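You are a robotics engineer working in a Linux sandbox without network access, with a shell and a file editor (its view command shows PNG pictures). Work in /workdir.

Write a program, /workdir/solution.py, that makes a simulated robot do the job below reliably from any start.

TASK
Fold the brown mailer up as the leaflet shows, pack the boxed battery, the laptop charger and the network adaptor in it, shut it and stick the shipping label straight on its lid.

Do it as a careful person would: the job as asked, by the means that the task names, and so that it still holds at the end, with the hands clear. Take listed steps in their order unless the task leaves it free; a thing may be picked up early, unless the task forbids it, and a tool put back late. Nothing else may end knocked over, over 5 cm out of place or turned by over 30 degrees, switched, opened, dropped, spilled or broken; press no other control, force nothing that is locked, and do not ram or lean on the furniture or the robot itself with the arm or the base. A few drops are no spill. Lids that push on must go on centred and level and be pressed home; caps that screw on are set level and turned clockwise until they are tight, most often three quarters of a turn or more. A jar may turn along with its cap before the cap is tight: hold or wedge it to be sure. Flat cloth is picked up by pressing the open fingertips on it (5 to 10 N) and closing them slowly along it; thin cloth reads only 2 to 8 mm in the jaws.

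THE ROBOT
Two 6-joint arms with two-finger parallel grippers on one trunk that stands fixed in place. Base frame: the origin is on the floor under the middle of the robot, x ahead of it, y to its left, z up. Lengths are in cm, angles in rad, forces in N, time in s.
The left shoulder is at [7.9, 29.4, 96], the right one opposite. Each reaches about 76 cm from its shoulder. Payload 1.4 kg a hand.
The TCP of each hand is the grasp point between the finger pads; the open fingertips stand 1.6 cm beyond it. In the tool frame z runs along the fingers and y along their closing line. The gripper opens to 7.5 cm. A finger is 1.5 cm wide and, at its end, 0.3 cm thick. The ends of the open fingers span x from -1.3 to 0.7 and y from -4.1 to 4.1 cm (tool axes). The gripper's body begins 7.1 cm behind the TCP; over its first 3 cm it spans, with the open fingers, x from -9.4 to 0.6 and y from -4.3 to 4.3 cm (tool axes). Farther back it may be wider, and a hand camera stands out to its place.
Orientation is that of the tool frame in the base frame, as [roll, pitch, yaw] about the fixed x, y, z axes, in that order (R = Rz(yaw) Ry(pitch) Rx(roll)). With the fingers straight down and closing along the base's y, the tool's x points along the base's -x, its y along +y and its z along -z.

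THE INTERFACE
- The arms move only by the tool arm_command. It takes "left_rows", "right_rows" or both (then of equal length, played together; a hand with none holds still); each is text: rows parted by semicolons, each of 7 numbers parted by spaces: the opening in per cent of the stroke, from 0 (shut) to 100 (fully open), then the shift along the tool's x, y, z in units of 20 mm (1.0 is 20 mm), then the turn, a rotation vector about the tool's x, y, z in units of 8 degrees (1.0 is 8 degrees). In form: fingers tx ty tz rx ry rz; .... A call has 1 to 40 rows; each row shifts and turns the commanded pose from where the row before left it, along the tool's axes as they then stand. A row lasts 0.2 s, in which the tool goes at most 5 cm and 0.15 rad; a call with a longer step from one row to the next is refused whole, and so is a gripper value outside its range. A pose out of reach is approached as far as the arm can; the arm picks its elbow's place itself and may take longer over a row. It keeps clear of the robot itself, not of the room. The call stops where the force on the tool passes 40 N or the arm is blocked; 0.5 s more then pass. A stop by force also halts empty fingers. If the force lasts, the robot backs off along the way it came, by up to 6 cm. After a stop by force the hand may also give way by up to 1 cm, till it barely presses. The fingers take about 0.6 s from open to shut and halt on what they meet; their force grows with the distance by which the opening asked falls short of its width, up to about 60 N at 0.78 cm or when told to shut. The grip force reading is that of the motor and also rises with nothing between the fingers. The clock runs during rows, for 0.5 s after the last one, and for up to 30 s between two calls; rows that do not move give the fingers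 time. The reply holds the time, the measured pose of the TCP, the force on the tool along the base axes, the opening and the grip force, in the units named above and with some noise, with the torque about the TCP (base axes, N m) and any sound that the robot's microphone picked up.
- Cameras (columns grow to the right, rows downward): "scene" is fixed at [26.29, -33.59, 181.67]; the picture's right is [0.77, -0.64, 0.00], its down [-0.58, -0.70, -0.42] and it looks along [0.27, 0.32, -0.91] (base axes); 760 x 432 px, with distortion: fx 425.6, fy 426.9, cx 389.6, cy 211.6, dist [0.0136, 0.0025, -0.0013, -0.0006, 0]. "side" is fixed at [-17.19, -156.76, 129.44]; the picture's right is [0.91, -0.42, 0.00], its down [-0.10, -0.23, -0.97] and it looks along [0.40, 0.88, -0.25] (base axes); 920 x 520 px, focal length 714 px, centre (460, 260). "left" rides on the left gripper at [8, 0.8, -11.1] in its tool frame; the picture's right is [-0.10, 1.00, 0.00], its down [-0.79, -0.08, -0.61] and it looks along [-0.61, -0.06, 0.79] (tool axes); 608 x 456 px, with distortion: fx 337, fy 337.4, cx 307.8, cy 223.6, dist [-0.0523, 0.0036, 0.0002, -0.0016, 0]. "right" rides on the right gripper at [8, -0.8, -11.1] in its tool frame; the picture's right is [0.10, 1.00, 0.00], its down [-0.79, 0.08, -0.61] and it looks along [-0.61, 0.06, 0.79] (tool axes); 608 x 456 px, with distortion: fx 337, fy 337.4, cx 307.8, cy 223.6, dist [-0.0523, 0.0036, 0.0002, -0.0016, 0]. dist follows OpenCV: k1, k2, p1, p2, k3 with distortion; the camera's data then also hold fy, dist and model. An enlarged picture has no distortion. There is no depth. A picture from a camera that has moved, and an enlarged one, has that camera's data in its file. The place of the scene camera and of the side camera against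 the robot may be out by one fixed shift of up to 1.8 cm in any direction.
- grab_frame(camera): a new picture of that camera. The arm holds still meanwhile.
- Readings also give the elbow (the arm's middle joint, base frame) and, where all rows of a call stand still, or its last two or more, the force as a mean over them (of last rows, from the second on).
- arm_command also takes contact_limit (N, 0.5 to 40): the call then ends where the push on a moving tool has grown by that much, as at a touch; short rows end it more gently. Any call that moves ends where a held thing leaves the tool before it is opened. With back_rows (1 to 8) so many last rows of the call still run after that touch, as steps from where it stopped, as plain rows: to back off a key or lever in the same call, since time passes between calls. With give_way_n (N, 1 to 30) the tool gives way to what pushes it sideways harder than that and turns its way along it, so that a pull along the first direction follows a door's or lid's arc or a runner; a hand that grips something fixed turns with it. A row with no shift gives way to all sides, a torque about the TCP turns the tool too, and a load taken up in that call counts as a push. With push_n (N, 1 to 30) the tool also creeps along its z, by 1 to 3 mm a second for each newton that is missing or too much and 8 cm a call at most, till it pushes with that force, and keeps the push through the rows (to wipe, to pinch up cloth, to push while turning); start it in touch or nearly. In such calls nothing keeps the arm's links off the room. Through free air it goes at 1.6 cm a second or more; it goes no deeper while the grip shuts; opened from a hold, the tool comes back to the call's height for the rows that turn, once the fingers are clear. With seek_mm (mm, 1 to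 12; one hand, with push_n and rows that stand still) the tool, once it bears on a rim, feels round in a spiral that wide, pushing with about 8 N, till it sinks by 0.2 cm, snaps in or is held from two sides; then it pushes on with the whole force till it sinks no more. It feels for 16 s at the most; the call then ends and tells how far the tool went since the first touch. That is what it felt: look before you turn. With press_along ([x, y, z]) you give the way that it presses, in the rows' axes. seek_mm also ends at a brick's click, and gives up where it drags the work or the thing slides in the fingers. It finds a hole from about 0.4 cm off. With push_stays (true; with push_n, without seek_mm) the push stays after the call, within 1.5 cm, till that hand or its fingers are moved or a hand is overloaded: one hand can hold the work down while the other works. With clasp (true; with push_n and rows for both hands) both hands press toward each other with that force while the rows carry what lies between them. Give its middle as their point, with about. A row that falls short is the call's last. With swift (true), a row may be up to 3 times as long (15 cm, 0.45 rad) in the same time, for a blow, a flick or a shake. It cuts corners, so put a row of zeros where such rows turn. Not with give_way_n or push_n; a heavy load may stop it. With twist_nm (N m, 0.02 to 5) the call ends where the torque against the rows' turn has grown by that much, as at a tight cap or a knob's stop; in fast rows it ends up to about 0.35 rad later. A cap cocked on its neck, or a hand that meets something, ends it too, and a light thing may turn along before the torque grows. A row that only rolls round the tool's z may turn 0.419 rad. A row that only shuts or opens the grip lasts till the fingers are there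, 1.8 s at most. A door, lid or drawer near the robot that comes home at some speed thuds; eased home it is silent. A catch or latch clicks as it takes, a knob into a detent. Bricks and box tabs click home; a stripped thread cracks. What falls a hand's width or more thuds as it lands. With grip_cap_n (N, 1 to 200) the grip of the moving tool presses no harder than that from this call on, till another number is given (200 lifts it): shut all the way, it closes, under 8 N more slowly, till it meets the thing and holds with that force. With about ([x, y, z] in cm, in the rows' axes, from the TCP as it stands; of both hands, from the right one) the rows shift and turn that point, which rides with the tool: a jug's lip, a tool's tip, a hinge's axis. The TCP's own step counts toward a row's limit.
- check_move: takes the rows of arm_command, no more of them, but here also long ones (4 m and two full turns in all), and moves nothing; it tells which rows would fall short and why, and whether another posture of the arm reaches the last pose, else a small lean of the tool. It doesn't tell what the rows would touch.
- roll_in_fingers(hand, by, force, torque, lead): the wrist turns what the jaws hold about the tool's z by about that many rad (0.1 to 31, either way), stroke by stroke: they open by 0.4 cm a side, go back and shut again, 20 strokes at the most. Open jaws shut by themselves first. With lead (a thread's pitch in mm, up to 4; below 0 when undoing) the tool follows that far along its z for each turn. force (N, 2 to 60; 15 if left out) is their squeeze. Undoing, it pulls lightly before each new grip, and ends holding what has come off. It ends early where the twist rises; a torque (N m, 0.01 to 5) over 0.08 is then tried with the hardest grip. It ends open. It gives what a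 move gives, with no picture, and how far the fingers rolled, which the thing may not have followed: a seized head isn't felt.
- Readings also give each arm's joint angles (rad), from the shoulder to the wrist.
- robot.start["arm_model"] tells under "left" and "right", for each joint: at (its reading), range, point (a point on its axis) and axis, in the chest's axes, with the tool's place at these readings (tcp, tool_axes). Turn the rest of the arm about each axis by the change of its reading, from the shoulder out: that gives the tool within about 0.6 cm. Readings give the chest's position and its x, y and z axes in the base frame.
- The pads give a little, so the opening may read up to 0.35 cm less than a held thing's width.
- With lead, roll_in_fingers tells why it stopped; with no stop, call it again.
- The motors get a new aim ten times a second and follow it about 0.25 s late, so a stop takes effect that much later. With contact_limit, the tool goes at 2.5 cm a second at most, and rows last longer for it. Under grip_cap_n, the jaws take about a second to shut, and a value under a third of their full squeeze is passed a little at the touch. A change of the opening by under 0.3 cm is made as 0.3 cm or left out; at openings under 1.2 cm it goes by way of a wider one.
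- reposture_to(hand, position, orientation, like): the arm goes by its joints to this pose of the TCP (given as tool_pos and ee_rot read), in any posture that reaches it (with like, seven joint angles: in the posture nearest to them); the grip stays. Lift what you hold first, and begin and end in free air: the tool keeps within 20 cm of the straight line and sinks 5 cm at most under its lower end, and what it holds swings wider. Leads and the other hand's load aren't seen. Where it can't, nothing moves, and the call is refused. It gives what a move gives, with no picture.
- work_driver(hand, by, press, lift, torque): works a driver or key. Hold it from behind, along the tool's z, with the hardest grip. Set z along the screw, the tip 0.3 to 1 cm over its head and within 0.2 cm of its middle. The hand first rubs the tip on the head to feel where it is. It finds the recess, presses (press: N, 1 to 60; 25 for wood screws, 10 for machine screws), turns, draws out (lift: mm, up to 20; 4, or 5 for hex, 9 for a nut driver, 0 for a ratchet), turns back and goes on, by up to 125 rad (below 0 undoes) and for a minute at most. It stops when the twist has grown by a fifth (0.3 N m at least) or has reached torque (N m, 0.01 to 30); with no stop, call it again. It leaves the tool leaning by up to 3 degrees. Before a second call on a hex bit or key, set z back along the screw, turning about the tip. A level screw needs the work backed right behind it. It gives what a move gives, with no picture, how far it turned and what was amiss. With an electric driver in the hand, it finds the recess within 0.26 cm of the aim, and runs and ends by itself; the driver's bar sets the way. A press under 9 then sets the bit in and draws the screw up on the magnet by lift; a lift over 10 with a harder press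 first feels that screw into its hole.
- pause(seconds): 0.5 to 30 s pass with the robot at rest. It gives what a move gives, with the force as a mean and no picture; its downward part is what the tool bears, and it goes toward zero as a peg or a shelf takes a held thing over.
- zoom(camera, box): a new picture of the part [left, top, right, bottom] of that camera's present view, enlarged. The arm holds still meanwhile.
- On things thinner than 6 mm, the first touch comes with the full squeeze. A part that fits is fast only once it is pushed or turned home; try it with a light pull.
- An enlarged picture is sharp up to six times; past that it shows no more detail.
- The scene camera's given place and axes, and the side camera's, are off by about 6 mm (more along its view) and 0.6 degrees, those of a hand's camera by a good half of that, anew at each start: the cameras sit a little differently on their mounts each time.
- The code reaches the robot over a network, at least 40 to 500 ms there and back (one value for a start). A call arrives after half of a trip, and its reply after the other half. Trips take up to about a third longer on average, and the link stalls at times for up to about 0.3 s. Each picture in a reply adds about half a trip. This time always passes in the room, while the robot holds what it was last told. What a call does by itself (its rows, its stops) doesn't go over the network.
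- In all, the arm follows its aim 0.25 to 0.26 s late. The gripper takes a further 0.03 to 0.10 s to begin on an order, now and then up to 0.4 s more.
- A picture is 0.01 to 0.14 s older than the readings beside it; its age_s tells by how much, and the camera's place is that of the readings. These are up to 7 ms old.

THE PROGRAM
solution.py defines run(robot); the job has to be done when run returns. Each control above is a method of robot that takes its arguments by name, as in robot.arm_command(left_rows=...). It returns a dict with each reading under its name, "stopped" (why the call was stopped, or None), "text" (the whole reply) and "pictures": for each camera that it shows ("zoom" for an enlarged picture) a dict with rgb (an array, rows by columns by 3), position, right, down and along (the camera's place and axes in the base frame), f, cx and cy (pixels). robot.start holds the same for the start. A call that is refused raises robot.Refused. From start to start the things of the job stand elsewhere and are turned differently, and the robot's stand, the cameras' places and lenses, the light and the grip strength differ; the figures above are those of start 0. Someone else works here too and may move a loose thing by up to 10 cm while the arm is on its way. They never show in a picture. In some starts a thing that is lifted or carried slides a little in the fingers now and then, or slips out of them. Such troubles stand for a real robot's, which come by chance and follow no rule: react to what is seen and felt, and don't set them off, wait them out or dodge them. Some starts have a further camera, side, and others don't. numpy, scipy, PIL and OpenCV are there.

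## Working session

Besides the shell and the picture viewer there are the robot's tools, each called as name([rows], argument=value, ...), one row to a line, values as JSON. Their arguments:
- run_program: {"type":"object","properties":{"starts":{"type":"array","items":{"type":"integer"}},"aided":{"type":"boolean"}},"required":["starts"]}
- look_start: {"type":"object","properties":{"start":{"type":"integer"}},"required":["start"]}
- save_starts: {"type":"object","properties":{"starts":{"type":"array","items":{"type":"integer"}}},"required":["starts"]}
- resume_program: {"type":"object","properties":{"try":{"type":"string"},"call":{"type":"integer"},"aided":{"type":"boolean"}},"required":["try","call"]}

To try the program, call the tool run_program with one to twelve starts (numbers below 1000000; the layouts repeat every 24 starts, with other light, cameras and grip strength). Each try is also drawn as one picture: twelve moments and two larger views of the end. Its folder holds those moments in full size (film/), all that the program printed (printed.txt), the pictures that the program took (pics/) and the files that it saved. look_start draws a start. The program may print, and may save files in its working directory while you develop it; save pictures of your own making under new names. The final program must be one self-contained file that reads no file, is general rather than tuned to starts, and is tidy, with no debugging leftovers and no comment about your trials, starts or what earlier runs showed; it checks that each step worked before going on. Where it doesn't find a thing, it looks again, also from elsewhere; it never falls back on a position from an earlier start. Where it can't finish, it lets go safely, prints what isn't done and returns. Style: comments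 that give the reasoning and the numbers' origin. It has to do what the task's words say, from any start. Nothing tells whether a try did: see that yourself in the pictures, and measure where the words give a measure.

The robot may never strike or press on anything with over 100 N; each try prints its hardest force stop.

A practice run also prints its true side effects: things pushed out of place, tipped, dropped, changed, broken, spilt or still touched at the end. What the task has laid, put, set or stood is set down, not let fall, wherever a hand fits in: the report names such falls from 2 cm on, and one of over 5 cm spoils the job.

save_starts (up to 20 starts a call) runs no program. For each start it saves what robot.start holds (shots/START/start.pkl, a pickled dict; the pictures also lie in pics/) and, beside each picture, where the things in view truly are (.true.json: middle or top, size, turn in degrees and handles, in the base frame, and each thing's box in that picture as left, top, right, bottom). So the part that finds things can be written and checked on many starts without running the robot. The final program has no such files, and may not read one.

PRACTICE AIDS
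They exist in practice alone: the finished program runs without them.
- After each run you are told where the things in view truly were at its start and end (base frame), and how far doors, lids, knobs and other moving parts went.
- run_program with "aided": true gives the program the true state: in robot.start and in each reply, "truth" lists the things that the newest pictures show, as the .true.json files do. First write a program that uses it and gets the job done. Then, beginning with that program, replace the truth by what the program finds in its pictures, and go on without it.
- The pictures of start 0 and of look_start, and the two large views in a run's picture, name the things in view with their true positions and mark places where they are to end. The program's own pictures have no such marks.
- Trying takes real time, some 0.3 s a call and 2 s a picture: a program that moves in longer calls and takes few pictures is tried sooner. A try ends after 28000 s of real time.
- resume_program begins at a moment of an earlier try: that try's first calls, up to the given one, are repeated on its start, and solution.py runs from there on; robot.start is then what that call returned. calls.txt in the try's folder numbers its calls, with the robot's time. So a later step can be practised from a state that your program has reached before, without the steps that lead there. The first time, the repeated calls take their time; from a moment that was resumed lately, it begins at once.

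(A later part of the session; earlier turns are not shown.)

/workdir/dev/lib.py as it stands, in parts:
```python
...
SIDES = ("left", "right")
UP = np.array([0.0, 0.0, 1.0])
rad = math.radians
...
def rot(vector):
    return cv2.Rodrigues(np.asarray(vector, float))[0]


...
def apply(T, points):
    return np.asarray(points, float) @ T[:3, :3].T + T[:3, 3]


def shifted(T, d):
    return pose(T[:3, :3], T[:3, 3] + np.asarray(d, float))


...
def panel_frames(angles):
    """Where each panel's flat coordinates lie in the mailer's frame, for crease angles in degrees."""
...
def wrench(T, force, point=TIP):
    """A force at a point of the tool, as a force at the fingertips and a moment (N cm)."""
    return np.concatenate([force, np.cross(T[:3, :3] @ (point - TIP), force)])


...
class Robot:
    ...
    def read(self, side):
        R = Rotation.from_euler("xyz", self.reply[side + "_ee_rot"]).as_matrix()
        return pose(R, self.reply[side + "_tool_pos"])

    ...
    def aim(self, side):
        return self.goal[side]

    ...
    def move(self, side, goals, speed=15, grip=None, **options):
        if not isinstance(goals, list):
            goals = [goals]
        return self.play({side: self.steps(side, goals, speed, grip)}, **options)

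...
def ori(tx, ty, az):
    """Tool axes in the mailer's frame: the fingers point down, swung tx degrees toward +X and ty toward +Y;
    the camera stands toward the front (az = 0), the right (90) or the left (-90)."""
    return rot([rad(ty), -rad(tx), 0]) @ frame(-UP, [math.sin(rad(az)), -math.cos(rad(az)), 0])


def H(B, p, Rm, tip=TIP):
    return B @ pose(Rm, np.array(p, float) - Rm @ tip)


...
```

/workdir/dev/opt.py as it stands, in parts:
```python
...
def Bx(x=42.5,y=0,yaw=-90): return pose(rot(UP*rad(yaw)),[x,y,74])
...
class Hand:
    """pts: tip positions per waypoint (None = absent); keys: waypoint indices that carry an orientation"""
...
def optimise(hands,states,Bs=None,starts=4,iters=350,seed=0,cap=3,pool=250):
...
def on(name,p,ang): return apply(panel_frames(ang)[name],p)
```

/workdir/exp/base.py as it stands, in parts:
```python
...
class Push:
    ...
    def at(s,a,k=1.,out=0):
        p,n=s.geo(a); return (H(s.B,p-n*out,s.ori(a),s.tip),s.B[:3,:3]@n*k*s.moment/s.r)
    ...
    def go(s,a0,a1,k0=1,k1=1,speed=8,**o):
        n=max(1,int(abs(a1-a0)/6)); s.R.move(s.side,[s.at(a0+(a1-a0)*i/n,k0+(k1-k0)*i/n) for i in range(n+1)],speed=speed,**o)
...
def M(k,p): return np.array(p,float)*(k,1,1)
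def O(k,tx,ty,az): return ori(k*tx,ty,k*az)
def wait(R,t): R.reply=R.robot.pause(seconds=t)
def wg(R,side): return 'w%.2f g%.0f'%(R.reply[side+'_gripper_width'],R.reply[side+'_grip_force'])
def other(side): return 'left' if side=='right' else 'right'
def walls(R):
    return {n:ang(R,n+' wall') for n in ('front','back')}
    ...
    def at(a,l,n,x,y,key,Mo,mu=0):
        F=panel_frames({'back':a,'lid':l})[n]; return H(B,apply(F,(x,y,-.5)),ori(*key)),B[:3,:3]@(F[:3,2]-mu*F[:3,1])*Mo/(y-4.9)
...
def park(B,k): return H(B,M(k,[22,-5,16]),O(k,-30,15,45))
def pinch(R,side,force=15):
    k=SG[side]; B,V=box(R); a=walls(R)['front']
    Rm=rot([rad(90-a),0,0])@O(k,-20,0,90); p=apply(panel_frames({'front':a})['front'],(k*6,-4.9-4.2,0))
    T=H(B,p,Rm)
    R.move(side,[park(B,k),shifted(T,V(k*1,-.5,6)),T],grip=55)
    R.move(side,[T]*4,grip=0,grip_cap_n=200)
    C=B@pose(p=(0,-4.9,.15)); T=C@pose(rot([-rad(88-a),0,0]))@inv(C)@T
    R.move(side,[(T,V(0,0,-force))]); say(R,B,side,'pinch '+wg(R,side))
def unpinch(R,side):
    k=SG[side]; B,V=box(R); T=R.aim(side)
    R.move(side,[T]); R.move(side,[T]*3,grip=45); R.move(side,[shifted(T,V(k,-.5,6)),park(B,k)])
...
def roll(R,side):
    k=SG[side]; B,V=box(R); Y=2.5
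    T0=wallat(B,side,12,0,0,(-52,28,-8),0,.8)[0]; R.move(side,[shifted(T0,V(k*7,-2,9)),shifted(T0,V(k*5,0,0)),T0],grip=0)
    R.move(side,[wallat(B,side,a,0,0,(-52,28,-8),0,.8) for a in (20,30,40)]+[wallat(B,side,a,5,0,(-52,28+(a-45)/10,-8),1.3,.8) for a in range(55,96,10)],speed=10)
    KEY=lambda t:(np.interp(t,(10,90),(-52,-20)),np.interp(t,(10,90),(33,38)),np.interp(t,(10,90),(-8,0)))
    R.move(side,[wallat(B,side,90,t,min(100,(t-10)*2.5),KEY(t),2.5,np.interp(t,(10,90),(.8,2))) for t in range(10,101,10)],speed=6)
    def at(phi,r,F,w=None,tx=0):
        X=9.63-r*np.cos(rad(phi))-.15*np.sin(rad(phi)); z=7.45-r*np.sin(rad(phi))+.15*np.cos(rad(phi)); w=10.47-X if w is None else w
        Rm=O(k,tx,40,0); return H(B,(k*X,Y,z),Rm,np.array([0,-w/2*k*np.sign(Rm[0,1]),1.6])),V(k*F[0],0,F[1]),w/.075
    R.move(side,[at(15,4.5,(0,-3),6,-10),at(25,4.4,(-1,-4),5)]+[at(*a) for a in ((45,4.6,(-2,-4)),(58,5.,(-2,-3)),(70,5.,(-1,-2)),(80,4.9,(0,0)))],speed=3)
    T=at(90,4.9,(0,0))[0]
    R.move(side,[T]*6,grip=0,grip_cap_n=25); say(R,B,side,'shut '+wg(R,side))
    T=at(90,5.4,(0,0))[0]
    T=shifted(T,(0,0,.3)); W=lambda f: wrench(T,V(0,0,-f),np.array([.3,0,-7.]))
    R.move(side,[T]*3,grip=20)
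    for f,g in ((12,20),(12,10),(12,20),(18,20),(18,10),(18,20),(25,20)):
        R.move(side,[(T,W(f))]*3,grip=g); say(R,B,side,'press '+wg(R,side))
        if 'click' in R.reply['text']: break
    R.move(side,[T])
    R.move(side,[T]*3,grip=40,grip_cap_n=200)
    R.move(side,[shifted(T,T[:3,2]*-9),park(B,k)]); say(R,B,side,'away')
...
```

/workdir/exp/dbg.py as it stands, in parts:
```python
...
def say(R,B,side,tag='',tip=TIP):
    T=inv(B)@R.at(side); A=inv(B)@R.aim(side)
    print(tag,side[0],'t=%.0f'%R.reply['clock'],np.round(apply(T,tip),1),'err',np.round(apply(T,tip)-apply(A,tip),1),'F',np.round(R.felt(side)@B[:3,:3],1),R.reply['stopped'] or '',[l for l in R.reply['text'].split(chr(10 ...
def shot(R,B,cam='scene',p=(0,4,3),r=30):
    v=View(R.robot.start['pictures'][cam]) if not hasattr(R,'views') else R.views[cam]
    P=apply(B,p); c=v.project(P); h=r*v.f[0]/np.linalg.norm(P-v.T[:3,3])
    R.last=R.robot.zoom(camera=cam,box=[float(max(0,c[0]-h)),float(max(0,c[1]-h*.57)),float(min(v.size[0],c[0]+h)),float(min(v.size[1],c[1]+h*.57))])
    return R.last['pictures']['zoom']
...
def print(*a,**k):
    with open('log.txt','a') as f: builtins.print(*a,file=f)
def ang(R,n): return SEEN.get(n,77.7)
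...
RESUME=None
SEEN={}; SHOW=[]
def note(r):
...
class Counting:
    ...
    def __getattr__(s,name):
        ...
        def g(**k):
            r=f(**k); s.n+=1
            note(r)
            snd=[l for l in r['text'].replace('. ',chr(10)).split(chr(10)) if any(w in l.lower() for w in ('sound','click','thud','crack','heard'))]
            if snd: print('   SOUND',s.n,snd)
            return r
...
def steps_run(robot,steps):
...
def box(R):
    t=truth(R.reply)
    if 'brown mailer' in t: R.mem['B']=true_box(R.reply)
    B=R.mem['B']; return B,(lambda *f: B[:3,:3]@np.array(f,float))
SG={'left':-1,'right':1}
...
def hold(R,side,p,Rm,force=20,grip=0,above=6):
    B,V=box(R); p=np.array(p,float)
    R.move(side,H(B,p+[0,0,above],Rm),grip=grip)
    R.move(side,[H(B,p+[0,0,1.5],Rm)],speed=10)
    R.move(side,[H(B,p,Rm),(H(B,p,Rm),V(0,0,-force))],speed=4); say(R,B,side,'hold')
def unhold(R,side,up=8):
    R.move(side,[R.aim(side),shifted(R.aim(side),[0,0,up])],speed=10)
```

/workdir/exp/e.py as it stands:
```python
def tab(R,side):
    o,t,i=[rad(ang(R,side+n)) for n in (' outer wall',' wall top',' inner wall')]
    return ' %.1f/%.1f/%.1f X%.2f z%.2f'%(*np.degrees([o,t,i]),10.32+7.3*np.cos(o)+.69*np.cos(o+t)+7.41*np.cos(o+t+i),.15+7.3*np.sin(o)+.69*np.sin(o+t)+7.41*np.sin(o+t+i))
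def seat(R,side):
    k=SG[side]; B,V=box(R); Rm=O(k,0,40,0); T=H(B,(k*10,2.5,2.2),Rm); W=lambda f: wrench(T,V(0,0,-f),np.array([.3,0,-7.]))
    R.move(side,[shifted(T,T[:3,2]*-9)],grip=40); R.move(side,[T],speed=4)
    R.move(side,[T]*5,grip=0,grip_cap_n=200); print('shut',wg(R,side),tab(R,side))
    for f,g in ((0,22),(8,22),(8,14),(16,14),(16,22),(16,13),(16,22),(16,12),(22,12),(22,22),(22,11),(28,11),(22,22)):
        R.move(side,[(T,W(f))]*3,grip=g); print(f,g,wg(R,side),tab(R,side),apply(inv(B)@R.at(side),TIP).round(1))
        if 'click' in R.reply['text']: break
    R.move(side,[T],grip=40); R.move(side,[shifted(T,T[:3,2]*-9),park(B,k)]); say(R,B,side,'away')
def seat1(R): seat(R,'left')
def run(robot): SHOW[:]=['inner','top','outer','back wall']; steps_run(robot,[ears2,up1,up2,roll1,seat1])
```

```bash
cd /workdir; python3 - <<'E'
s=open('exp/base.py').read()
a=s.index("    R.move(side,[T]*6,grip=0,grip_cap_n=25)"); b=s.index("    R.move(side,[shifted(T,T[:3,2]*-9)")
s=s[:a]+"""    R.move(side,[T]*4,grip=0); w0=R.reply[side+'_gripper_width']; say(R,B,side,'shut '+wg(R,side))
    T=at(90,5.2,(0,0))[0]; W=lambda f: wrench(T,V(0,0,-f),np.array([.3,0,-7.]))
    R.move(side,[T]*3,grip=22); heard=False
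    for f,g in ((5,22),(5,.06),(28,.06),(28,22),(28,0),(28,22),(32,.1),(32,-.1)):
        R.move(side,[(T,W(f))]*2,grip=g if g>1 else (w0+g)/.075); print(f,g,wg(R,side),tab(R,side))
        if 'click' in R.reply['text']: break
    R.move(side,[(T,W(f))]*3,grip=22); print(tab(R,side)); R.move(side,[T]); R.move(side,[T]*2,grip=40)
"""+s[b:]
e=open('exp/e.py').read()
s+=e[:e.index('def seat')]
open('exp/base.py','w').write(s)
E
echo "def run(robot): SHOW[:]=['inner','top','outer','back wall']; steps_run(robot,[ears2,up1,up2,roll1,roll2])" > exp/e.py
POSE="42 1.2 -90" dev/b 47:up2
cat > /tmp/o1.py <<'E'
from opt import *
base={'front':89,'back':88,**{s+' '+n:90 for s in SIDES for n in('front ear','back ear','outer','top','inner')}}
Bs=[Bx(40,0),Bx(43.5,0)]
W=(-20,45,90,140); st=[{**base,'right wing':w} for w in W]
print('flap pinch + wing')
for az in (-90,90):
  optimise([Hand('left',(-4,5.4,19.5),op=4,skip=('flap',),lo=(0,-2,az-.01),hi=(70,-1.99,az+.01)),
          Hand('right',[on('right wing',(14.2,17.3,-.6),a) for a in st],skip=(),lo=(-75,-30,-80),hi=(20,70,160))],st,Bs,starts=1,iters=200,pool=100)
print('wing pinch + wing')
for w in (65,80):
  st=[{**base,'right wing':w,'left wing':a} for a in W]
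  c=on('right wing',(12.5,16.5,0),st[0])
  class Hw(Hand):
    def R(s,x,i): return rot(UP*rad(90-w))@ori(0,x[1],x[2])
  optimise([Hw('right',c,op=4,skip=('right wing',),lo=(0,0,-.01),hi=(.01,80,.01)),
          Hand('left',[on('left wing',(-14.2,17.3,-.6),a) for a in st],lo=(-20,-30,-160),hi=(75,70,80))],st,Bs,starts=1,iters=200,pool=100)
  F=(-10,30,60,90,120,145); st=[{**base,'right wing':w,'left wing':82,'flap':a} for a in F]
  optimise([Hw('right',c,op=4,skip=('right wing',),lo=(0,0,-.01),hi=(.01,80,.01)),
          Hand('left',[on('flap',(-4,27.2,-.6),a) for a in st],keys=(0,5),lo=(-20,-30,-160),hi=(75,70,80))],st,Bs,starts=2,iters=250,pool=100)
E
dev/py /tmp/o1.py
```

```text
resume 047_start4 call 117
flap pinch + wing
1.5  l [[32, -2, -90]] r [[-71, 36, -35]] r:right wing@0=1.6 r:lid@3=3.1 r:room@3=3.7 l:room@0=3.7
1.4  l [[23, -2, 90]] r [[-69, 36, -40]] r:right wing@0=1.5 l:room@0=1.7 r:lid@3=3.3 r:front@3=3.4
wing pinch + wing
1.5  r [[0, 62, 0]] l [[74, 36, 31]] l:left wing@0=1.6 l:room@2=1.8 l:lid@3=3.1 l:back@3=3.7
2.1  r [[0, 68, 0]] l [[3, 39, -3], [4, 35, -4]] l:flap@0=2.2 r:flap@3=2.3 l:lid@5=3.8 r:trunk@0=4.4
1.4  r [[0, 67, 0]] l [[9, 68, -130], [32, 44, -134]] l:flap@1=1.6 r:flap@2=2.2 l:hands@0=2.7 l:left wing@5=3.0
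1.5  r [[0, 65, 0]] l [[73, 36, 32]] l:left wing@0=1.6 l:room@3=2.3 l:lid@3=3.1 l:back@3=3.7
1.6  r [[0, 80, 0]] l [[10, 36, 4], [11, 37, 4]] r:flap@3=1.8 r:trunk@0=1.9 l:flap@0=1.9 r:room@0=1.9
1.6  r [[0, 80, 0]] l [[-6, 31, 7], [-6, 32, 7]] r:flap@3=1.8 r:trunk@0=1.9 l:flap@0=1.9 r:room@0=2.0
```

resume_program(try="047_start4", call=117, aided=true)

```text
start 4: the program ran to its end; ended at 385 s after 43 calls; force stops 0; side effects: none; picture: runs/054_start4/film.png
truly, at the start (base frame, cm): brown mailer middle [45.3, 2.2, 74.1], turned -81.0 degrees; boxed battery middle [56.8, 41.1, 74.8], turned -91.0 degrees; brown mailer inside top [45.7, 2.2, 74.3], turned -81.0 degrees; laptop charger middle [33.1, 35.3, 75.1], turned 85.0 degrees; network adaptor middle [58.2, -16.3, 74.8], turned 33.0 degrees; shipping label middle [58.4, -30.0, 81.5], turned -102.0 degrees; brown mailer left front ear middle [35.1, 12.9, 74.1], turned to -0.0 degrees (shut 90.0, open 0.0); brown mailer left inner wall middle [42.0, 23.8, 74.1], turned to 0.0 degrees (shut 90.0, open 0.0); brown mailer left wall top middle [42.6, 19.9, 74.1], turned to 0.0 degrees (shut 90.0, open 0.0); brown mailer left outer wall middle [43.2, 16.0, 74.1], turned to -0.0 degrees (shut 90.0, open 0.0); brown mailer left back ear middle [51.7, 15.4, 74.1], turned to 0.0 degrees (shut 90.0, open 0.0); brown mailer front wall middle [36.8, 0.9, 74.1], turned to -0.0 degrees (shut 90.0, open 0.0); brown mailer left lid wing middle [60.1, 16.4, 74.1], turned to 0.0 degrees (shut 90.0, open 0.0); brown mailer back wall middle [53.7, 3.4, 74.1], turned to -0.0 degrees (shut 90.0, open 0.0); brown mailer right inner wall middle [48.5, -19.5, 74.1], turned to 0.0 degrees (shut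 90.0, open 0.0); brown mailer right front ear middle [38.8, -11.1, 74.1], turned to -0.0 degrees (shut 90.0, open 0.0)
truly, at the end (base frame, cm): brown mailer middle [41.9, 1.0, 74.1], turned -91.0 degrees; boxed battery middle [56.8, 41.1, 74.8], turned -91.0 degrees; brown mailer inside top [42.3, 1.0, 74.3], turned -91.0 degrees; laptop charger middle [33.1, 35.3, 75.1], turned 85.0 degrees; network adaptor middle [58.2, -16.3, 74.8], turned 33.0 degrees; shipping label middle [58.4, -30.0, 81.5], turned -102.0 degrees; brown mailer left lid wing middle [47.2, 12.8, 86.1], turned to 0.0 degrees (shut 90.0, open 0.0); brown mailer right lid wing middle [46.7, -10.9, 86.1], turned to -0.3 degrees (shut 90.0, open 0.0); brown mailer left wall top middle [42.1, 11.1, 81.5], turned to 87.4 degrees (shut 90.0, open 0.0); brown mailer right wall top middle [41.7, -9.0, 81.4], turned to 94.0 degrees (shut 90.0, open 0.0); brown mailer left front ear middle [39.3, 11.1, 77.7], turned to 89.4 degrees (shut 90.0, open 0.0); brown mailer right front ear middle [38.9, -8.9, 77.7], turned to 89.4 degrees (shut 90.0, open 0.0); brown mailer left outer wall middle [42.1, 11.4, 77.8], turned to 89.6 degrees (shut 90.0, open 0.0); brown mailer right outer wall middle [41.7, -9.3, 77.8], turned to 89.6 degrees (shut 90.0, open 0.0); brown mailer left inner wall middle [42.1, 10.7, 77.9], turned to 92.0 degrees (shut 90.0, open 0.0); brown mailer right inner wall middle [41.7, -8.6, 77.8], turned to 85.4 degrees (shut 90.0, open 0.0)
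truly, parts that move: brown mailer left front ear turns from 90 (shut) to 0 (open) degrees: -0 at the start, -0 to 90.3 on the way, 89.4 at the end; brown mailer left inner wall turns from 90 (shut) to 0 (open) degrees: 0 at the start, 0 to 111.6 on the way, 92 at the end; brown mailer left wall top turns from 90 (shut) to 0 (open) degrees: 0 at the start, 0 to 87.5 on the way, 87.4 at the end; brown mailer left outer wall turns from 90 (shut) to 0 (open) degrees: -0 at the start, -0 to 90.3 on the way, 89.6 at the end; brown mailer left back ear turns from 90 (shut) to 0 (open) degrees: 0 at the start, 0 to 92 on the way, 89.4 at the end; brown mailer front wall turns from 90 (shut) to 0 (open) degrees: -0 at the start, -0 to 89.1 on the way, 88.9 at the end; brown mailer left lid wing turns from 90 (shut) to 0 (open) degrees: 0 at the start, 0 to 0 on the way, 0 at the end; brown mailer back wall turns from 90 (shut) to 0 (open) degrees: -0 at the start, -0 to 89.4 on the way, 89.4 at the end
```

```bash
cd /workdir; dev/log 200
```

```text
== roll1
shut w0.84 g52 l t=308 [-10. 2.9 3.4] err [-0. 0.4 0.8] F [1. 2.9 -4.9] | 41.8 1.0 74.1 -91.0 0 | bw~81 liw=112 low=90 lwt=68 row=34
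5 22 w1.65 g0 89.5/72.5/101.2 X8.85 z0.31
 (left the tool) stopped in row 2 (left hand): the held t
5 0.06 w0.93 g2 90.0/70.2/109.8 X9.67 z0.27
 SOUND 127 ['heard: click']
28 0.06 w0.93 g3 89.7/83.9/96.4 X9.67 z0.12
 89.5/86.5/92.9 X9.55 z0.09
away l t=325 [-22.1 -5.2 15.8] err [-0.1 -0.2 -0.2] F [0. 0. 0.6] | 41.8 1.0 74.2 -91.0 0 | bw=86 liw~92 low~90 lwt~87 row=26
== roll2
pinch w0.24 g50 l t=337 [-6.2 -5.2 4.4] err [-0.2 -0.2 0.1] F [0.3 0.3 -15.9] | 41.8 1.0 74.2 -91.0 1 | bw=87 liw=92 low=90 lwt=87 row~26
shut w0.84 g52 r t=354 [10.1 2.5 3.3] err [0.1 -0. 0.8] F [-1.5 3.9 -6.2] | 41.9 1.0 74.1 -91.0 0 | bw~88 liw=92 low=90 lwt=87 riw=110 row=90 rwt=70
5 22 w1.65 g0 89.9/69.9/108.9 X9.52 z0.28
 SOUND 145 ['heard: click']
 (left the tool) stopped in row 2 (right hand): the held 
5 0.06 w0.96 g0 89.7/82.1/98.2 X9.68 z0.14
28 0.06 w0.84 g52 90.0/82.5/97.9 X9.69 z0.13
28 22 w1.62 g0 89.6/91.5/88.0 X9.56 z0.03
28 0 w0.99 g8 90.3/93.0/87.4 X9.68 z0.00
28 22 w1.65 g0 89.6/92.8/86.6 X9.55 z0.01
32 0.1 w0.99 g4 90.3/94.0/86.4 X9.68 z-0.01
32 -0.1 w0.90 g29 90.3/94.1/86.3 X9.68 z-0.01
 89.6/94.0/85.4 X9.55 z-0.00
away r t=379 [22.1 -5.2 15.9] err [0.1 -0.2 -0.1] F [0. -0.1 0.6] | 41.9 1.1 74.2 -91.0 0 | bw=89 liw=92 low=90 lwt=87 riw~85 row~90 rwt~94
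end r t=385 [22. -5.2 15.9] err [0. -0.1 -0.1] F [-0.1 -0.1 0.3] | 41.9 1.0 74.1 -91.0 0 | bw~89 liw=92 low=90 lwt=87 riw=85 row=90 rwt=94
```

```bash
cd /workdir; python3 - <<'E'
s=open('exp/dbg.py').read()
s=s.replace("if snd: print('   SOUND',s.n,snd)","if snd: print('   SOUND',s.n,snd[:1] if len(snd[0])<40 else 'x'); HEARD.extend(snd)").replace("SEEN={};","HEARD=[]; SEEN={};")
s=s.replace(""",[l for l in R.reply['text'].split(chr(10)) if 'sound' in l or 'click' in l or 'hear' in l] or '', '|'""",",'|'").replace("R.reply['stopped'] or ''","(R.reply['stopped'] or '')[:90]")
open('exp/dbg.py','w').write(s)
s=open('exp/base.py').read()
s=s.replace("heard=False","HEARD.clear()").replace("if 'click' in R.reply['text']: break","if HEARD: break")
open('exp/base.py','w').write(s)
E
cat > exp/e.py <<'E'
UPR={'front':89,'back':89}
def on(n,p,a): return apply(panel_frames({**UPR,**a})[n],p)
def flappinch(R,side):
    k=SG[side]; B,V=box(R); T=H(B,(k*4,5.2,19.8),O(k,-32,0,90))
    R.move(side,[park(B,k),shifted(T,T[:3,2]*-7+V(0,-2,0)),shifted(T,T[:3,2]*-6),T],grip=55)
    R.move(side,[T]*4,grip=0,grip_cap_n=200); R.move(side,[(T,V(0,0,-7))]); say(R,B,side,'flap '+wg(R,side))
def release(R,side,d=7):
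    B,V=box(R); T=R.aim(side); R.move(side,[T]); R.move(side,[T]*3,grip=45); R.move(side,[shifted(T,T[:3,2]*-d),park(B,SG[side])])
def wing(R,side):
    k=SG[side]; B,V=box(R); name=side+' wing'
    P=Push(R,side,B,name,name,(k*14.2,17.3,-.6),{0:(-k*71,36,-k*33)},11,rest=UPR); T=P.at(-20,0)[0]
    R.move(side,[H(B,M(k,(24,0,15)),P.ori(0)),shifted(T,V(k*4,0,0)),T],grip=0)
    P.go(-20,20,0,.5,6); P.go(20,90,.5,1,8); P.go(90,140,1,1.5,8); wait(R,3); say(R,B,side,140)
    P.go(140,70,1,0,10); R.move(side,[shifted(R.aim(side),V(k*5,0,0)),park(B,k)]); say(R,B,side,'off')
def wingpinch(R,side):
    k=SG[side]; B,V=box(R); name=side+' wing'
    def at(w): return H(B,on(name,(k*12.3,16.3,0),{name:w}),rot(UP*rad(k*(90-w)))@ori(0,65,0))
    T=at(ang(R,side+' lid wing')); R.move(side,[shifted(T,T[:3,2]*-7),T],grip=40); R.move(side,[T]*4,grip=0); R.move(side,[(at(66),V(0,0,-4))]); say(R,B,side,'wing '+wg(R,side))
def flap(R,side,apex=135):
    k=SG[side]; B,V=box(R); P=Push(R,side,B,'flap','flap',(k*4,27.2,-.6),{0:(-k*3,39,0)},22,rest=UPR); T=P.at(-15,0)[0]
    R.move(side,[shifted(T,V(k*6,-8,5)),shifted(T,V(0,0,4)),T],grip=0)
    P.go(-15,30,0,.5,8); P.go(30,90,.5,1,8); say(R,B,side,90); P.go(90,apex,1,1.4,8); wait(R,3); say(R,B,side,apex)
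    P.go(apex,60,1,0,10); R.move(side,[shifted(R.aim(side),V(k*3,-2,3)),H(B,M(k,(14,-6,24)),O(k,-25,15,70))]); say(R,B,side,'off')
def wing1(R): flappinch(R,'left'); wing(R,'right')
def wing2(R): wingpinch(R,'right'); release(R,'left'); wing(R,'left')
def flap1(R): flap(R,'left'); release(R,'right'); B,V=box(R); shot(R,B,'scene',(0,0,8),20); say(R,B,'right','end')
def run(robot): SHOW[:]=['lid','flap','back wall']; steps_run(robot,[roll2,wing1,wing2,flap1])
E
POSE="42 1.2 -90" dev/b 54:roll2
```

```text
resume 054_start4 call 160
```

resume_program(try="054_start4", call=160, aided=true)

```text
start 4: the program ran to its end; ended at 475 s after 34 calls; force stops 0; side effects: none; picture: runs/055_start4/film.png
truly, at the start (base frame, cm): brown mailer middle [45.3, 2.2, 74.1], turned -81.0 degrees; boxed battery middle [56.8, 41.1, 74.8], turned -91.0 degrees; brown mailer inside top [45.7, 2.2, 74.3], turned -81.0 degrees; laptop charger middle [33.1, 35.3, 75.1], turned 85.0 degrees; network adaptor middle [58.2, -16.3, 74.8], turned 33.0 degrees; shipping label middle [58.4, -30.0, 81.5], turned -102.0 degrees; brown mailer left front ear middle [35.1, 12.9, 74.1], turned to -0.0 degrees (shut 90.0, open 0.0); brown mailer left inner wall middle [42.0, 23.8, 74.1], turned to 0.0 degrees (shut 90.0, open 0.0); brown mailer left wall top middle [42.6, 19.9, 74.1], turned to 0.0 degrees (shut 90.0, open 0.0); brown mailer left outer wall middle [43.2, 16.0, 74.1], turned to -0.0 degrees (shut 90.0, open 0.0); brown mailer left back ear middle [51.7, 15.4, 74.1], turned to 0.0 degrees (shut 90.0, open 0.0); brown mailer front wall middle [36.8, 0.9, 74.1], turned to -0.0 degrees (shut 90.0, open 0.0); brown mailer left lid wing middle [60.1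, 16.4, 74.1], turned to 0.0 degrees (shut 90.0, open 0.0); brown mailer back wall middle [53.7, 3.4, 74.1], turned to -0.0 degrees (shut 90.0, open 0.0); brown mailer right inner wall middle [48.5, -19.5, 74.1], turned to 0.0 degrees (shut 90.0, open 0.0); brown mailer right front ear middle [38.8, -11.1, 74.1], turned to -0.0 degrees (shut 90.0, open 0.0)
truly, at the end (base frame, cm): brown mailer middle [37.5, -3.0, 74.1], turned -60.0 degrees; boxed battery middle [56.8, 41.1, 74.8], turned -91.0 degrees; brown mailer inside top [37.8, -2.8, 74.3], turned -60.0 degrees; laptop charger middle [33.1, 35.3, 75.1], turned 85.0 degrees; network adaptor middle [58.2, -16.3, 74.8], turned 33.0 degrees; shipping label middle [58.4, -30.0, 81.5], turned -102.0 degrees; brown mailer left lid wing middle [35.9, 9.8, 86.1], turned to 1.4 degrees (shut 90.0, open 0.0); brown mailer right lid wing middle [44.4, -10.3, 86.1], turned to 78.0 degrees (shut 90.0, open 0.0); brown mailer right wall top middle [42.4, -11.7, 81.4], turned to 94.0 degrees (shut 90.0, open 0.0); brown mailer tuck flap middle [40.6, -1.2, 93.9], turned to 25.1 degrees (shut 90.0, open 0.0); brown mailer left wall top middle [32.5, 5.8, 81.5], turned to 87.4 degrees (shut 90.0, open 0.0); brown mailer right outer wall middle [42.6, -12.0, 77.8], turned to 89.6 degrees (shut 90.0, open 0.0); brown mailer right front ear middle [40.0, -13.0, 77.7], turned to 89.4 degrees (shut 90.0, open 0.0); brown mailer right inner wall middle [42.2, -11.4, 77.8], turned to 85.5 degrees (shut 90.0, open 0.0); brown mailer right back ear middle [44.8, -10.3, 77.7], turned to 89.4 degrees (shut 90.0, open 0.0); brown mailer lid middle [41.8, -0.5, 86.2], turned to 0.4 degrees (shut 90.0, open 0.0)
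truly, parts that move: brown mailer left front ear turns from 90 (shut) to 0 (open) degrees: -0 at the start, -0 to 90.3 on the way, 89.4 at the end; brown mailer left inner wall turns from 90 (shut) to 0 (open) degrees: 0 at the start, 0 to 111.6 on the way, 92 at the end; brown mailer left wall top turns from 90 (shut) to 0 (open) degrees: 0 at the start, 0 to 87.5 on the way, 87.4 at the end; brown mailer left outer wall turns from 90 (shut) to 0 (open) degrees: -0 at the start, -0 to 90.3 on the way, 89.6 at the end; brown mailer left back ear turns from 90 (shut) to 0 (open) degrees: 0 at the start, 0 to 92 on the way, 89.4 at the end; brown mailer front wall turns from 90 (shut) to 0 (open) degrees: -0 at the start, -0 to 89.4 on the way, 89.4 at the end; brown mailer left lid wing turns from 90 (shut) to 0 (open) degrees: 0 at the start, 0 to 2.1 on the way, 1.4 at the end; brown mailer back wall turns from 90 (shut) to 0 (open) degrees: -0 at the start, -0 to 89.5 on the way, 89.5 at the end
```

```bash
cd /workdir; dev/log 200
```

```text
== wing1
flap w0.21 g49 l t=391 [-3.9 5.2 19.9] err [0.1 -0. 0.1] F [0.2 0. -7.2] | 42.1 1.1 74.2 -92.0 0 | bw=89
140 r t=407 [5.9 1.6 12.4] err [0.1 0.1 -0.2] F [-2.2 2.2 0.7] | 42.1 1.1 74.2 -92.0 1 | bw=90 rlw=136 tf=2
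off r t=414 [22.1 -4.9 15.9] err [0.1 0.1 -0.1] F [0. -0.1 0.3] | 42.1 1.1 74.2 -92.0 1 | bw=90 rlw=78 tf=2
== wing2
wing w0.21 g52 r t=419 [10.6 2.2 11.2] err [0.2 -0.1 -0.4] F [0.5 -1.2 -2.7] | 42.1 1.1 74.3 -92.0 2 | bw=90 rlw=67 tf=2
140 l t=440 [-5.7 2.1 13.] err [0.1 0.6 0.4] F [0.5 0.8 0.] | 39.0 -1.0 74.5 -73.0 3 | bw~86 l=3 rlw=86
off l t=447 [-22. -4.9 15.9] err [0. 0.1 -0.1] F [-0.3 -0.3 0.8] | 39.5 -0.6 74.4 -76.0 2 | bw=90 l=2 rlw=83
== flap1
90 l t=456 [-3.4 1.1 19.] err [0.6 1.4 1.4] F [-0.1 -2. -5.8] | 37.8 -2.6 74.4 -62.0 3 | bw=90 l=3 rlw=96 tf=44
135 l t=462 [-3.4 3.8 16.2] err [0.6 3. 2.7] F [0.4 -0.4 -6.9] | 37.8 -2.6 74.4 -62.0 3 | bw=90 l=3 rlw=96 tf=47
off l t=468 [-14. -6.1 23.6] err [0. -0.1 -0.4] F [-0.5 -0.8 2.2] | 37.0 -4.1 74.3 -51.0 1 | bw=90 rlw=106 tf=25
end r t=474 [23. -2.6 16.] err [-0.2 -0.1 0.] F [0.3 0.2 0.1] | 37.5 -3.0 74.1 -60.0 0 | bw~90 rlw=78 tf=25
```

```bash
cd /workdir; cat > /tmp/o2.py <<'E'
from opt import *
base={'front':89,'back':89,**{s+' '+n:90 for s in SIDES for n in('front ear','back ear','outer','top','inner')},'left wing':78,'right wing':78}
Bs=[Bx(40,0),Bx(43.5,0)]
for top,lean in ((110,-15),(125,-20),(135,-20)):
  F=[(0,0),(45,lean/2),(90,lean),(top,lean)]; st=[{**base,'flap':a,'lid':l} for a,l in F]
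  for az in (90,-90):
    optimise([Hand('right',[on('flap',(3,24.8,0),a) for a in st],op=4,skip=('flap',),lo=(-70,0,az-.01),hi=(10,.01,az+.01),turn=[rot([rad(a+l),0,0]) for a,l in F]),
          Hand('left',(-10.1,-3.6,7.7),skip=('left top','left outer','left inner'),lo=(20,-30,-160),hi=(60,40,80))],st,Bs,starts=1,iters=120,pool=60)
E
dev/py /tmp/o2.py
```

```text
-3.8  r [[-70, 0, 90]] l [[60, 17, 32]] r:room@3=-3.6 r:right wing@3=-0.7 r:right top@3=3.5 r:right inner@3=3.6
-1.8  r [[-70, 0, -90]] l [[54, 20, 50]] r:right wing@3=-1.3 r:room@0=-1.0 r:lid@3=-0.6 r:right top@3=4.3
-6.2  r [[-70, 0, 90]] l [[60, 10, 33]] r:room@3=-5.9 r:right wing@3=-1.4 r:right top@3=0.9 r:right inner@3=1.0
-2.4  r [[-70, 0, -90]] l [[60, 21, 37]] r:room@3=-1.9 r:right wing@3=-1.9 r:lid@3=-0.9 r:front@3=2.4
-8.3  r [[-70, 0, 90]] l [[60, 10, 33]] r:room@3=-7.8 r:right wing@3=-1.6 r:right inner@3=-0.7 r:right top@3=-0.6
-4.6  r [[-70, 0, -90]] l [[60, 11, 28]] r:room@3=-3.9 r:right wing@3=-2.2 r:lid@3=-1.2 r:front@3=0.5
```

```bash
cd /workdir; cat > /tmp/o2.py <<'E'
from opt import *
base={'front':89,'back':89,**{s+' '+n:90 for s in SIDES for n in('front ear','back ear','outer','top','inner')}}
Bs=[Bx(40,0),Bx(43.5,0)]
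F=(-10,30,60,90,120,140); st=[{**base,'right wing':78,'flap':a} for a in F]
for az,z in ((90,11.5),(-90,11.5),(90,10)):
    optimise([Hand('left',(-7.8,5.05,z),op=4,skip=('left wing','lid'),lo=(30,-1,az-.01),hi=(88,-.99,az+.01)),
          Hand('right',[on('flap',(4,27.2,-.6),a) for a in st],keys=(0,),lo=(-60,-10,-70),hi=(30,60,120))],st,Bs,starts=1,iters=150,pool=80)
W=(-20,45,90,140); st=[{**base,'right wing':78,'flap':78,'left wing':w,'lid':-8*(w>100)} for w in W]
optimise([Hand('right',(10,-.5,4.5),op=12,skip=('right top','right outer','right inner','right front ear','right back ear'),lo=(0,20,-.01),hi=(.01,70,.01)),
          Hand('left',[on('left wing',(-14.2,16.5,-.6),a) for a in st],lo=(-20,-30,-160),hi=(75,70,80))],st,Bs,starts=1,iters=200,pool=100)
print('wedge')
S=[(10,85),(30,115),(48,120),(60,112)]; st=[{**base,'right wing':85,'left wing':85,'lid':l,'flap':f} for l,f in S]
for az in (90,-90):
  pts=[];ops=[];turn=[]
  for a in st:
    p=on('flap',(0,21.68+4.5,-.2),a); q=on('lid',(0,21.68-4.5,-.2),a); d=q-p; pts.append((p+q)/2); ops.append(round(np.linalg.norm(d)/.075)); turn.append(rot([np.arctan2(d[2],d[1]),0,0])); print(np.round((p+q)/2,1),ops[-1],np.degrees(np.arctan2(d[2],d[1])).round())
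  optimise([Hand('right',pts,op=ops,turn=turn,lo=(-60,0,az-.01),hi=(30,.01,az+.01)),
          Hand('left',(-10.3,-3.6,7.7),skip=('left top','left outer','left inner'),lo=(20,-30,-160),hi=(60,40,80))],st,Bs,starts=1,iters=120,pool=60)
E
dev/py /tmp/o2.py
```

```text
2.0  l [[51, -1, 90]] r [[2, 27, -26]] r:flap@0=2.1 r:lid@5=3.4 l:flap@5=3.6 l:room@0=4.3
2.1  l [[76, -1, -90]] r [[0, 38, -6]] l:flap@1=2.2 r:flap@0=2.2 l:room@0=3.5 l:table@0=4.4
2.0  l [[46, -1, 90]] r [[2, 25, -17]] r:flap@0=2.1 l:flap@0=2.4 r:lid@5=3.1 r:room@0=3.3
-0.6  r [[0, 50, 0]] l [[69, 33, 16]] r:front@0=-0.1 r:right wing@0=-0.1 r:flap@0=0.6 l:left wing@0=1.2
wedge
[ 0.   1.7 14.5] 92 -38.0
[ 0.   0.2 12.1] 69 -4.0
[ 0.  -0.8 10.3] 65 17.0
[ 0.  -1.6  9.1] 72 25.0
0.2  r [[-55, 0, 90]] l [[60, 5, 24]] r:room@0=0.5 r:lid@2=0.7 r:flap@2=0.7 r:right wing@2=1.3
[ 0.   1.7 14.5] 92 -38.0
[ 0.   0.2 12.1] 69 -4.0
[ 0.  -0.8 10.3] 65 17.0
[ 0.  -1.6  9.1] 72 25.0
-2.2  r [[-41, 0, -90]] l [[60, 7, 27]] r:right outer@3=-1.1 r:room@0=-1.1 r:lid@2=-0.9 r:right front ear@3=-0.8
```

```bash
cd /workdir; cat > /tmp/o2.py <<'E'
from opt import *
base={'front':89,'back':89,**{s+' '+n:90 for s in SIDES for n in('front ear','back ear','outer','top','inner')}}
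Bs=[Bx(40,0),Bx(43.5,0)]
W=(-20,45,90,140); st=[{**base,'right wing':78,'flap':78,'left wing':w,'lid':-8*(w>100)} for w in W]
for X,z in ((3,4.5),(6,4.5),(7.5,5.2)):
  optimise([Hand('right',(X,-4.9,z),op=4,skip=('front',),lo=(-65,0,89.99),hi=(0,.01,90.01)),
          Hand('left',[on('left wing',(-14.2,16.5,-.6),a) for a in st],lo=(40,0,-20),hi=(75,50,50))],st,Bs,starts=1,iters=100,pool=60)
E
dev/py /tmp/o2.py
```

```text
0.3  r [[-18, 0, 90]] l [[69, 34, 21]] r:flap@0=0.5 l:left wing@0=1.3 l:hands@3=3.0 l:lid@3=3.1
0.2  r [[-10, 0, 90]] l [[56, 37, 50]] r:flap@0=0.5 l:left wing@0=1.1 r:right wing@0=2.2 l:flap@3=3.4
0.2  r [[0, 0, 90]] l [[60, 37, 39]] r:flap@0=0.5 l:left wing@0=1.1 r:right wing@0=2.2 l:hands@3=3.3
```

```bash
cd /workdir; python3 - <<'E'
s=open('exp/e.py').read()
s=s[:s.index('def flappinch')]+'''def lidpinch(R,side):
    k=SG[side]; B,V=box(R); T=H(B,(k*7.8,5.05,11.5),O(k,-55,-1,90))
    R.move(side,[park(B,k),shifted(T,T[:3,2]*-11),T],grip=45)
    R.move(side,[T]*4,grip=0,grip_cap_n=200); R.move(side,[(T,V(0,0,-8))]); say(R,B,side,'lid '+wg(R,side))
'''+s[s.index('def release'):s.index('def wingpinch')]+s[s.index('def flap('):s.index('def wing1')]+'''
def wedge(B,side,l,f,sf,sr):
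    k=SG[side]; a={'lid':l,'flap':f}; p=on('flap',(0,21.68+sf,-.2),a); q=on('lid',(0,21.68-sr,-.2),a); d=q-p
    return H(B,(p+q)/2,rot([np.arctan2(d[2],d[1]),0,0])@O(k,-45,0,90)),np.zeros(3),min(100,np.linalg.norm(d)/.075)
def rear(B,side,l,sr,ty,f=0):
    k=SG[side]; Rm=rot([rad(ty),0,0])@O(k,-45,0,90); F=panel_frames({**UPR,'lid':l})['lid']
    return H(B,apply(F,(0,21.68-sr,-.2)),Rm,np.array([0,3.75*np.sign(Rm[1,1]),1.6])),B[:3,:3]@F[:3,2]*f,100
def tuck(R,side):
    k=SG[side]; o=other(side); B,V=box(R)
    hold(R,o,M(-k,(10.15,-3.4,7.6)),O(-k,-45,8,-20),12,above=4); B,V=box(R)
    T=rear(B,side,-12,2,-20)[0]
    R.move(side,[shifted(T,V(k*8,-6,6)),shifted(T,V(k*3,-1,4)),T],grip=100)
    R.move(side,[rear(B,side,*a) for a in ((0,2,-20),(14,2.5,-18,1),(28,3,-15,1.5))],speed=5); say(R,B,side,28)
    for a in ((33,100,5,3.8),(36,120,4.8,4.2),(48,121,4.6,4.4),(58,119,3.8,4.2)):
        T,_,g=wedge(B,side,*a); R.move(side,[(T,V(0,-1,-1.5),g)],speed=4); say(R,B,side,str(a)+wg(R,side))
    R.move(side,[rear(B,side,66,3.5,25,2),rear(B,side,78,3,25,3)],speed=4); say(R,B,side,78)
    R.move(side,[rear(B,side,90,2.5,25,8)],speed=4); wait(R,3); say(R,B,side,90)
    R.move(side,[rear(B,side,90,2.5,25,0),shifted(rear(B,side,90,2.5,25,0)[0],V(0,0,8)),park(B,k)],speed=8); say(R,B,side,'off'); unhold(R,o); R.move(o,park(B,-k))
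def wing1(R): lidpinch(R,'left'); wing(R,'right'); flap(R,'right')
def wing2(R): pinch(R,'right',lean=5); release(R,'left',11); wing(R,'left'); unpinch(R,'right')
def tuck1(R): tuck(R,'right'); B,V=box(R); shot(R,B,'scene',(0,0,8),20); say(R,B,'right','end')
def run(robot): SHOW[:]=['lid','flap','back wall']; steps_run(robot,[roll2,wing1,wing2,tuck1])
'''
s=s.replace("{0:(-k*3,39,0)}","{0:(k*2,28,-k*20)}").replace("(k*14.2,17.3,-.6),{0:(-k*71,36,-k*33)}","(k*14.2,16.6,-.6),{0:(-k*68,35,-k*30)}")
open('exp/e.py','w').write(s)
s=open('exp/base.py').read()
s=s.replace("def pinch(R,side,force=15):\n    k=SG[side]; B,V=box(R); a=walls(R)['front']","def pinch(R,side,force=15,lean=0):\n    k=SG[side]; B,V=box(R); a=walls(R)['front']-lean").replace("rot([-rad(88-a),0,0])","rot([-rad(88-lean-a),0,0])")
open('exp/base.py','w').write(s)
E
POSE="42 1.2 -90" dev/b 54:roll2
```

```text
resume 054_start4 call 160
```

resume_program(try="054_start4", call=160, aided=true)

```text
start 4: the program ran to its end; ended at 510 s after 49 calls; force stops 0; side effects: none; picture: runs/056_start4/film.png
truly, at the start (base frame, cm): brown mailer middle [45.3, 2.2, 74.1], turned -81.0 degrees; boxed battery middle [56.8, 41.1, 74.8], turned -91.0 degrees; brown mailer inside top [45.7, 2.2, 74.3], turned -81.0 degrees; laptop charger middle [33.1, 35.3, 75.1], turned 85.0 degrees; network adaptor middle [58.2, -16.3, 74.8], turned 33.0 degrees; shipping label middle [58.4, -30.0, 81.5], turned -102.0 degrees; brown mailer left front ear middle [35.1, 12.9, 74.1], turned to -0.0 degrees (shut 90.0, open 0.0); brown mailer left inner wall middle [42.0, 23.8, 74.1], turned to 0.0 degrees (shut 90.0, open 0.0); brown mailer left wall top middle [42.6, 19.9, 74.1], turned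 to 0.0 degrees (shut 90.0, open 0.0); brown mailer left outer wall middle [43.2, 16.0, 74.1], turned to -0.0 degrees (shut 90.0, open 0.0); brown mailer left back ear middle [51.7, 15.4, 74.1], turned to 0.0 degrees (shut 90.0, open 0.0); brown mailer front wall middle [36.8, 0.9, 74.1], turned to -0.0 degrees (shut 90.0, open 0.0); brown mailer left lid wing middle [60.1, 16.4, 74.1], turned to 0.0 degrees (shut 90.0, open 0.0); brown mailer back wall middle [53.7, 3.4, 74.1], turned to -0.0 degrees (shut 90.0, open 0.0); brown mailer right inner wall middle [48.5, -19.5, 74.1], turned to 0.0 degrees (shut 90.0, open 0.0); brown mailer right front ear middle [38.8, -11.1, 74.1], turned to -0.0 degrees (shut 90.0, open 0.0)
truly, at the end (base frame, cm): brown mailer middle [46.1, 0.1, 74.1], turned -72.0 degrees; boxed battery middle [56.8, 41.1, 74.8], turned -91.0 degrees; brown mailer inside top [46.4, 0.3, 74.3], turned -72.0 degrees; laptop charger middle [33.1, 35.3, 75.1], turned 85.0 degrees; network adaptor middle [58.2, -16.3, 74.8], turned 33.0 degrees; shipping label middle [58.4, -30.0, 81.5], turned -102.0 degrees; brown mailer left lid wing middle [45.6, 9.8, 86.2], turned to 87.8 degrees (shut 90.0, open 0.0); brown mailer left wall top middle [43.0, 9.7, 81.5], turned to 87.2 degrees (shut 90.0, open 0.0); brown mailer left outer wall middle [42.9, 10.0, 77.8], turned to 89.6 degrees (shut 90.0, open 0.0); brown mailer left inner wall middle [43.1, 9.3, 77.9], turned to 92.2 degrees (shut 90.0, open 0.0); brown mailer left front ear middle [40.3, 8.8, 77.7], turned to 89.4 degrees (shut 90.0, open 0.0); brown mailer right front ear middle [46.5, -10.3, 77.7], turned to 89.4 degrees (shut 90.0, open 0.0); brown mailer right wall top middle [49.1, -9.4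, 81.4], turned to 93.8 degrees (shut 90.0, open 0.0); brown mailer right lid wing middle [51.5, -8.3, 86.2], turned to 78.7 degrees (shut 90.0, open 0.0); brown mailer right outer wall middle [49.2, -9.7, 77.8], turned to 89.6 degrees (shut 90.0, open 0.0); brown mailer right inner wall middle [49.0, -9.0, 77.8], turned to 85.6 degrees (shut 90.0, open 0.0)
truly, parts that move: brown mailer left front ear turns from 90 (shut) to 0 (open) degrees: -0 at the start, -0 to 89.4 on the way, 89.4 at the end; brown mailer left inner wall turns from 90 (shut) to 0 (open) degrees: 0 at the start, 0 to 92.2 on the way, 92.2 at the end; brown mailer left wall top turns from 90 (shut) to 0 (open) degrees: 0 at the start, 0 to 87.4 on the way, 87.2 at the end; brown mailer left outer wall turns from 90 (shut) to 0 (open) degrees: -0 at the start, -0 to 89.6 on the way, 89.6 at the end; brown mailer left back ear turns from 90 (shut) to 0 (open) degrees: 0 at the start, 0 to 89.4 on the way, 89.4 at the end; brown mailer front wall turns from 90 (shut) to 0 (open) degrees: -0 at the start, -0 to 91 on the way, 89.3 at the end; brown mailer left lid wing turns from 90 (shut) to 0 (open) degrees: 0 at the start, 0 to 154 on the way, 87.8 at the end; brown mailer back wall turns from 90 (shut) to 0 (open) degrees: -0 at the start, -0 to 91 on the way, 88.9 at the end
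```

```bash
cd /workdir; dev/log 200
```

```text
== wing1
lid w0.21 g52 l t=391 [-7.9 5. 11.6] err [-0.1 -0. 0.1] F [0.8 0.2 -8.4] | 41.9 1.1 74.2 -92.0 0 | bw=90
140 r t=407 [5.9 1.7 11.7] err [0.1 0.3 -0.2] F [-1.8 1.8 0.6] | 41.9 1.1 74.2 -92.0 1 | bw~89 rlw=138
off r t=414 [22. -5. 16.] err [-0. 0. -0.] F [0. 0.2 0.1] | 41.9 1.1 74.2 -92.0 1 | bw=90 rlw~79
90 r t=423 [4.1 4.9 22.] err [0.1 5.2 4.3] F [-3.1 -4.5 -9.8] | 41.3 1.5 74.2 -96.0 0 | bw=90 llw=3 rlw=79 tf=4
135 r t=429 [3. 7.3 20.7] err [-1. 6.5 7.2] F [-3.7 1.3 -14.2] | 41.3 1.4 74.2 -96.0 0 | bw=90 llw=3 rlw=79 tf=4
off r t=436 [14. -5.8 23.9] err [-0. 0.2 -0.1] F [0.2 -0.4 1.] | 41.6 0.9 74.2 -94.0 0 | bw=91 llw=3 rlw~79
== wing2
pinch w0.24 g52 r t=443 [6.3 -5.6 4.2] err [0.3 -0.1 -0.1] F [-0.3 0.2 -15.1] | 41.6 0.9 74.1 -94.0 0 | bw~91 llw=3 rlw~79
140 l t=464 [-6.2 2.1 11.9] err [-0.4 0.6 -0.] F [3.1 1.8 0.4] | 41.8 0.8 74.6 -95.0 6 | bw~95 llw=154 rlw~79
off l t=471 [-22. -4.9 15.9] err [0. 0.1 -0.1] F [-0.2 -0.1 0.6] | 41.8 0.8 74.7 -95.0 6 | bw=90 llw=88 rlw=79
== tuck1
hold l t=483 [-10.6 -3.4 7.3] err [-0.4 0. -0.3] F [1.6 0.4 -12.] | 41.4 0.7 74.2 -97.0 0 | bw=90 llw=88 rlw=79
28 r t=487 [0.3 -2.5 13.5] err [0.3 -1.2 -0.8] F [0.5 0.4 1.] | 46.1 0.1 74.1 -72.0 0 | bw~89 llw=88 rlw=79
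(33, 100, 5, 3.8)w6.00 g0 r t=489 [0.7 -2. 10.9] err [0.7 -1.2 -1.4] F [0.5 0.2 1.1] | 46.1 0.1 74.1 -72.0 0 | bw~89 llw=88 rlw=79
(36, 120, 4.8, 4.2)w4.92 g0 r t=490 [0.8 -1.7 9.8] err [0.8 -1.5 -1.6] F [0.5 0.3 1.2] | 46.1 0.1 74.1 -72.0 0 | bw=89 llw=88 rlw~79
(48, 121, 4.6, 4.4)w4.92 g0 r t=491 [0.8 -2.3 8.6] err [0.8 -1.4 -1.7] F [0.2 0.3 0.7] | 46.1 0.1 74.1 -72.0 0 | bw~89 llw=88 rlw~79
(58, 119, 3.8, 4.2)w4.32 g0 r t=493 [0.8 -2.7 8.] err [0.8 -1.4 -1.7] F [0.5 0.2 0.8] | 46.1 0.1 74.1 -72.0 0 | bw=89 llw=88 rlw~79
78 r t=495 [1.6 -6.1 5.5] err [1.6 -1.5 -2.] F [-1.5 1.1 -2.] | 46.1 0.1 74.1 -72.0 0 | bw=89 llw=88 rlw~79
90 r t=500 [4.2 -8.6 1.5] err [4.2 -3.2 -4.7] F [-0.9 0.8 -1.6] | 46.1 0.1 74.1 -72.0 0 | bw=89 llw=88 rlw~79
off r t=505 [22. -5.2 16.] err [0. -0.2 -0.] F [-0.4 0.4 -0.3] | 46.1 0.1 74.1 -72.0 0 | bw=89 llw=88 rlw~79
end r t=510 [15.8 -18.3 16.] err [-0. -0.2 -0.] F [-0.3 0.5 -0.3] | 46.1 0.1 74.1 -72.0 0 | bw~89 llw=88 rlw=79
```

```bash
cd /workdir; sed -i 's/O(k,-55,-1,90)/O(k,-52,-1,-90)/; s/lean=5/lean=1/' exp/e.py; POSE="42 1.2 -90" dev/b 54:roll2
```

```text
resume 054_start4 call 160
```

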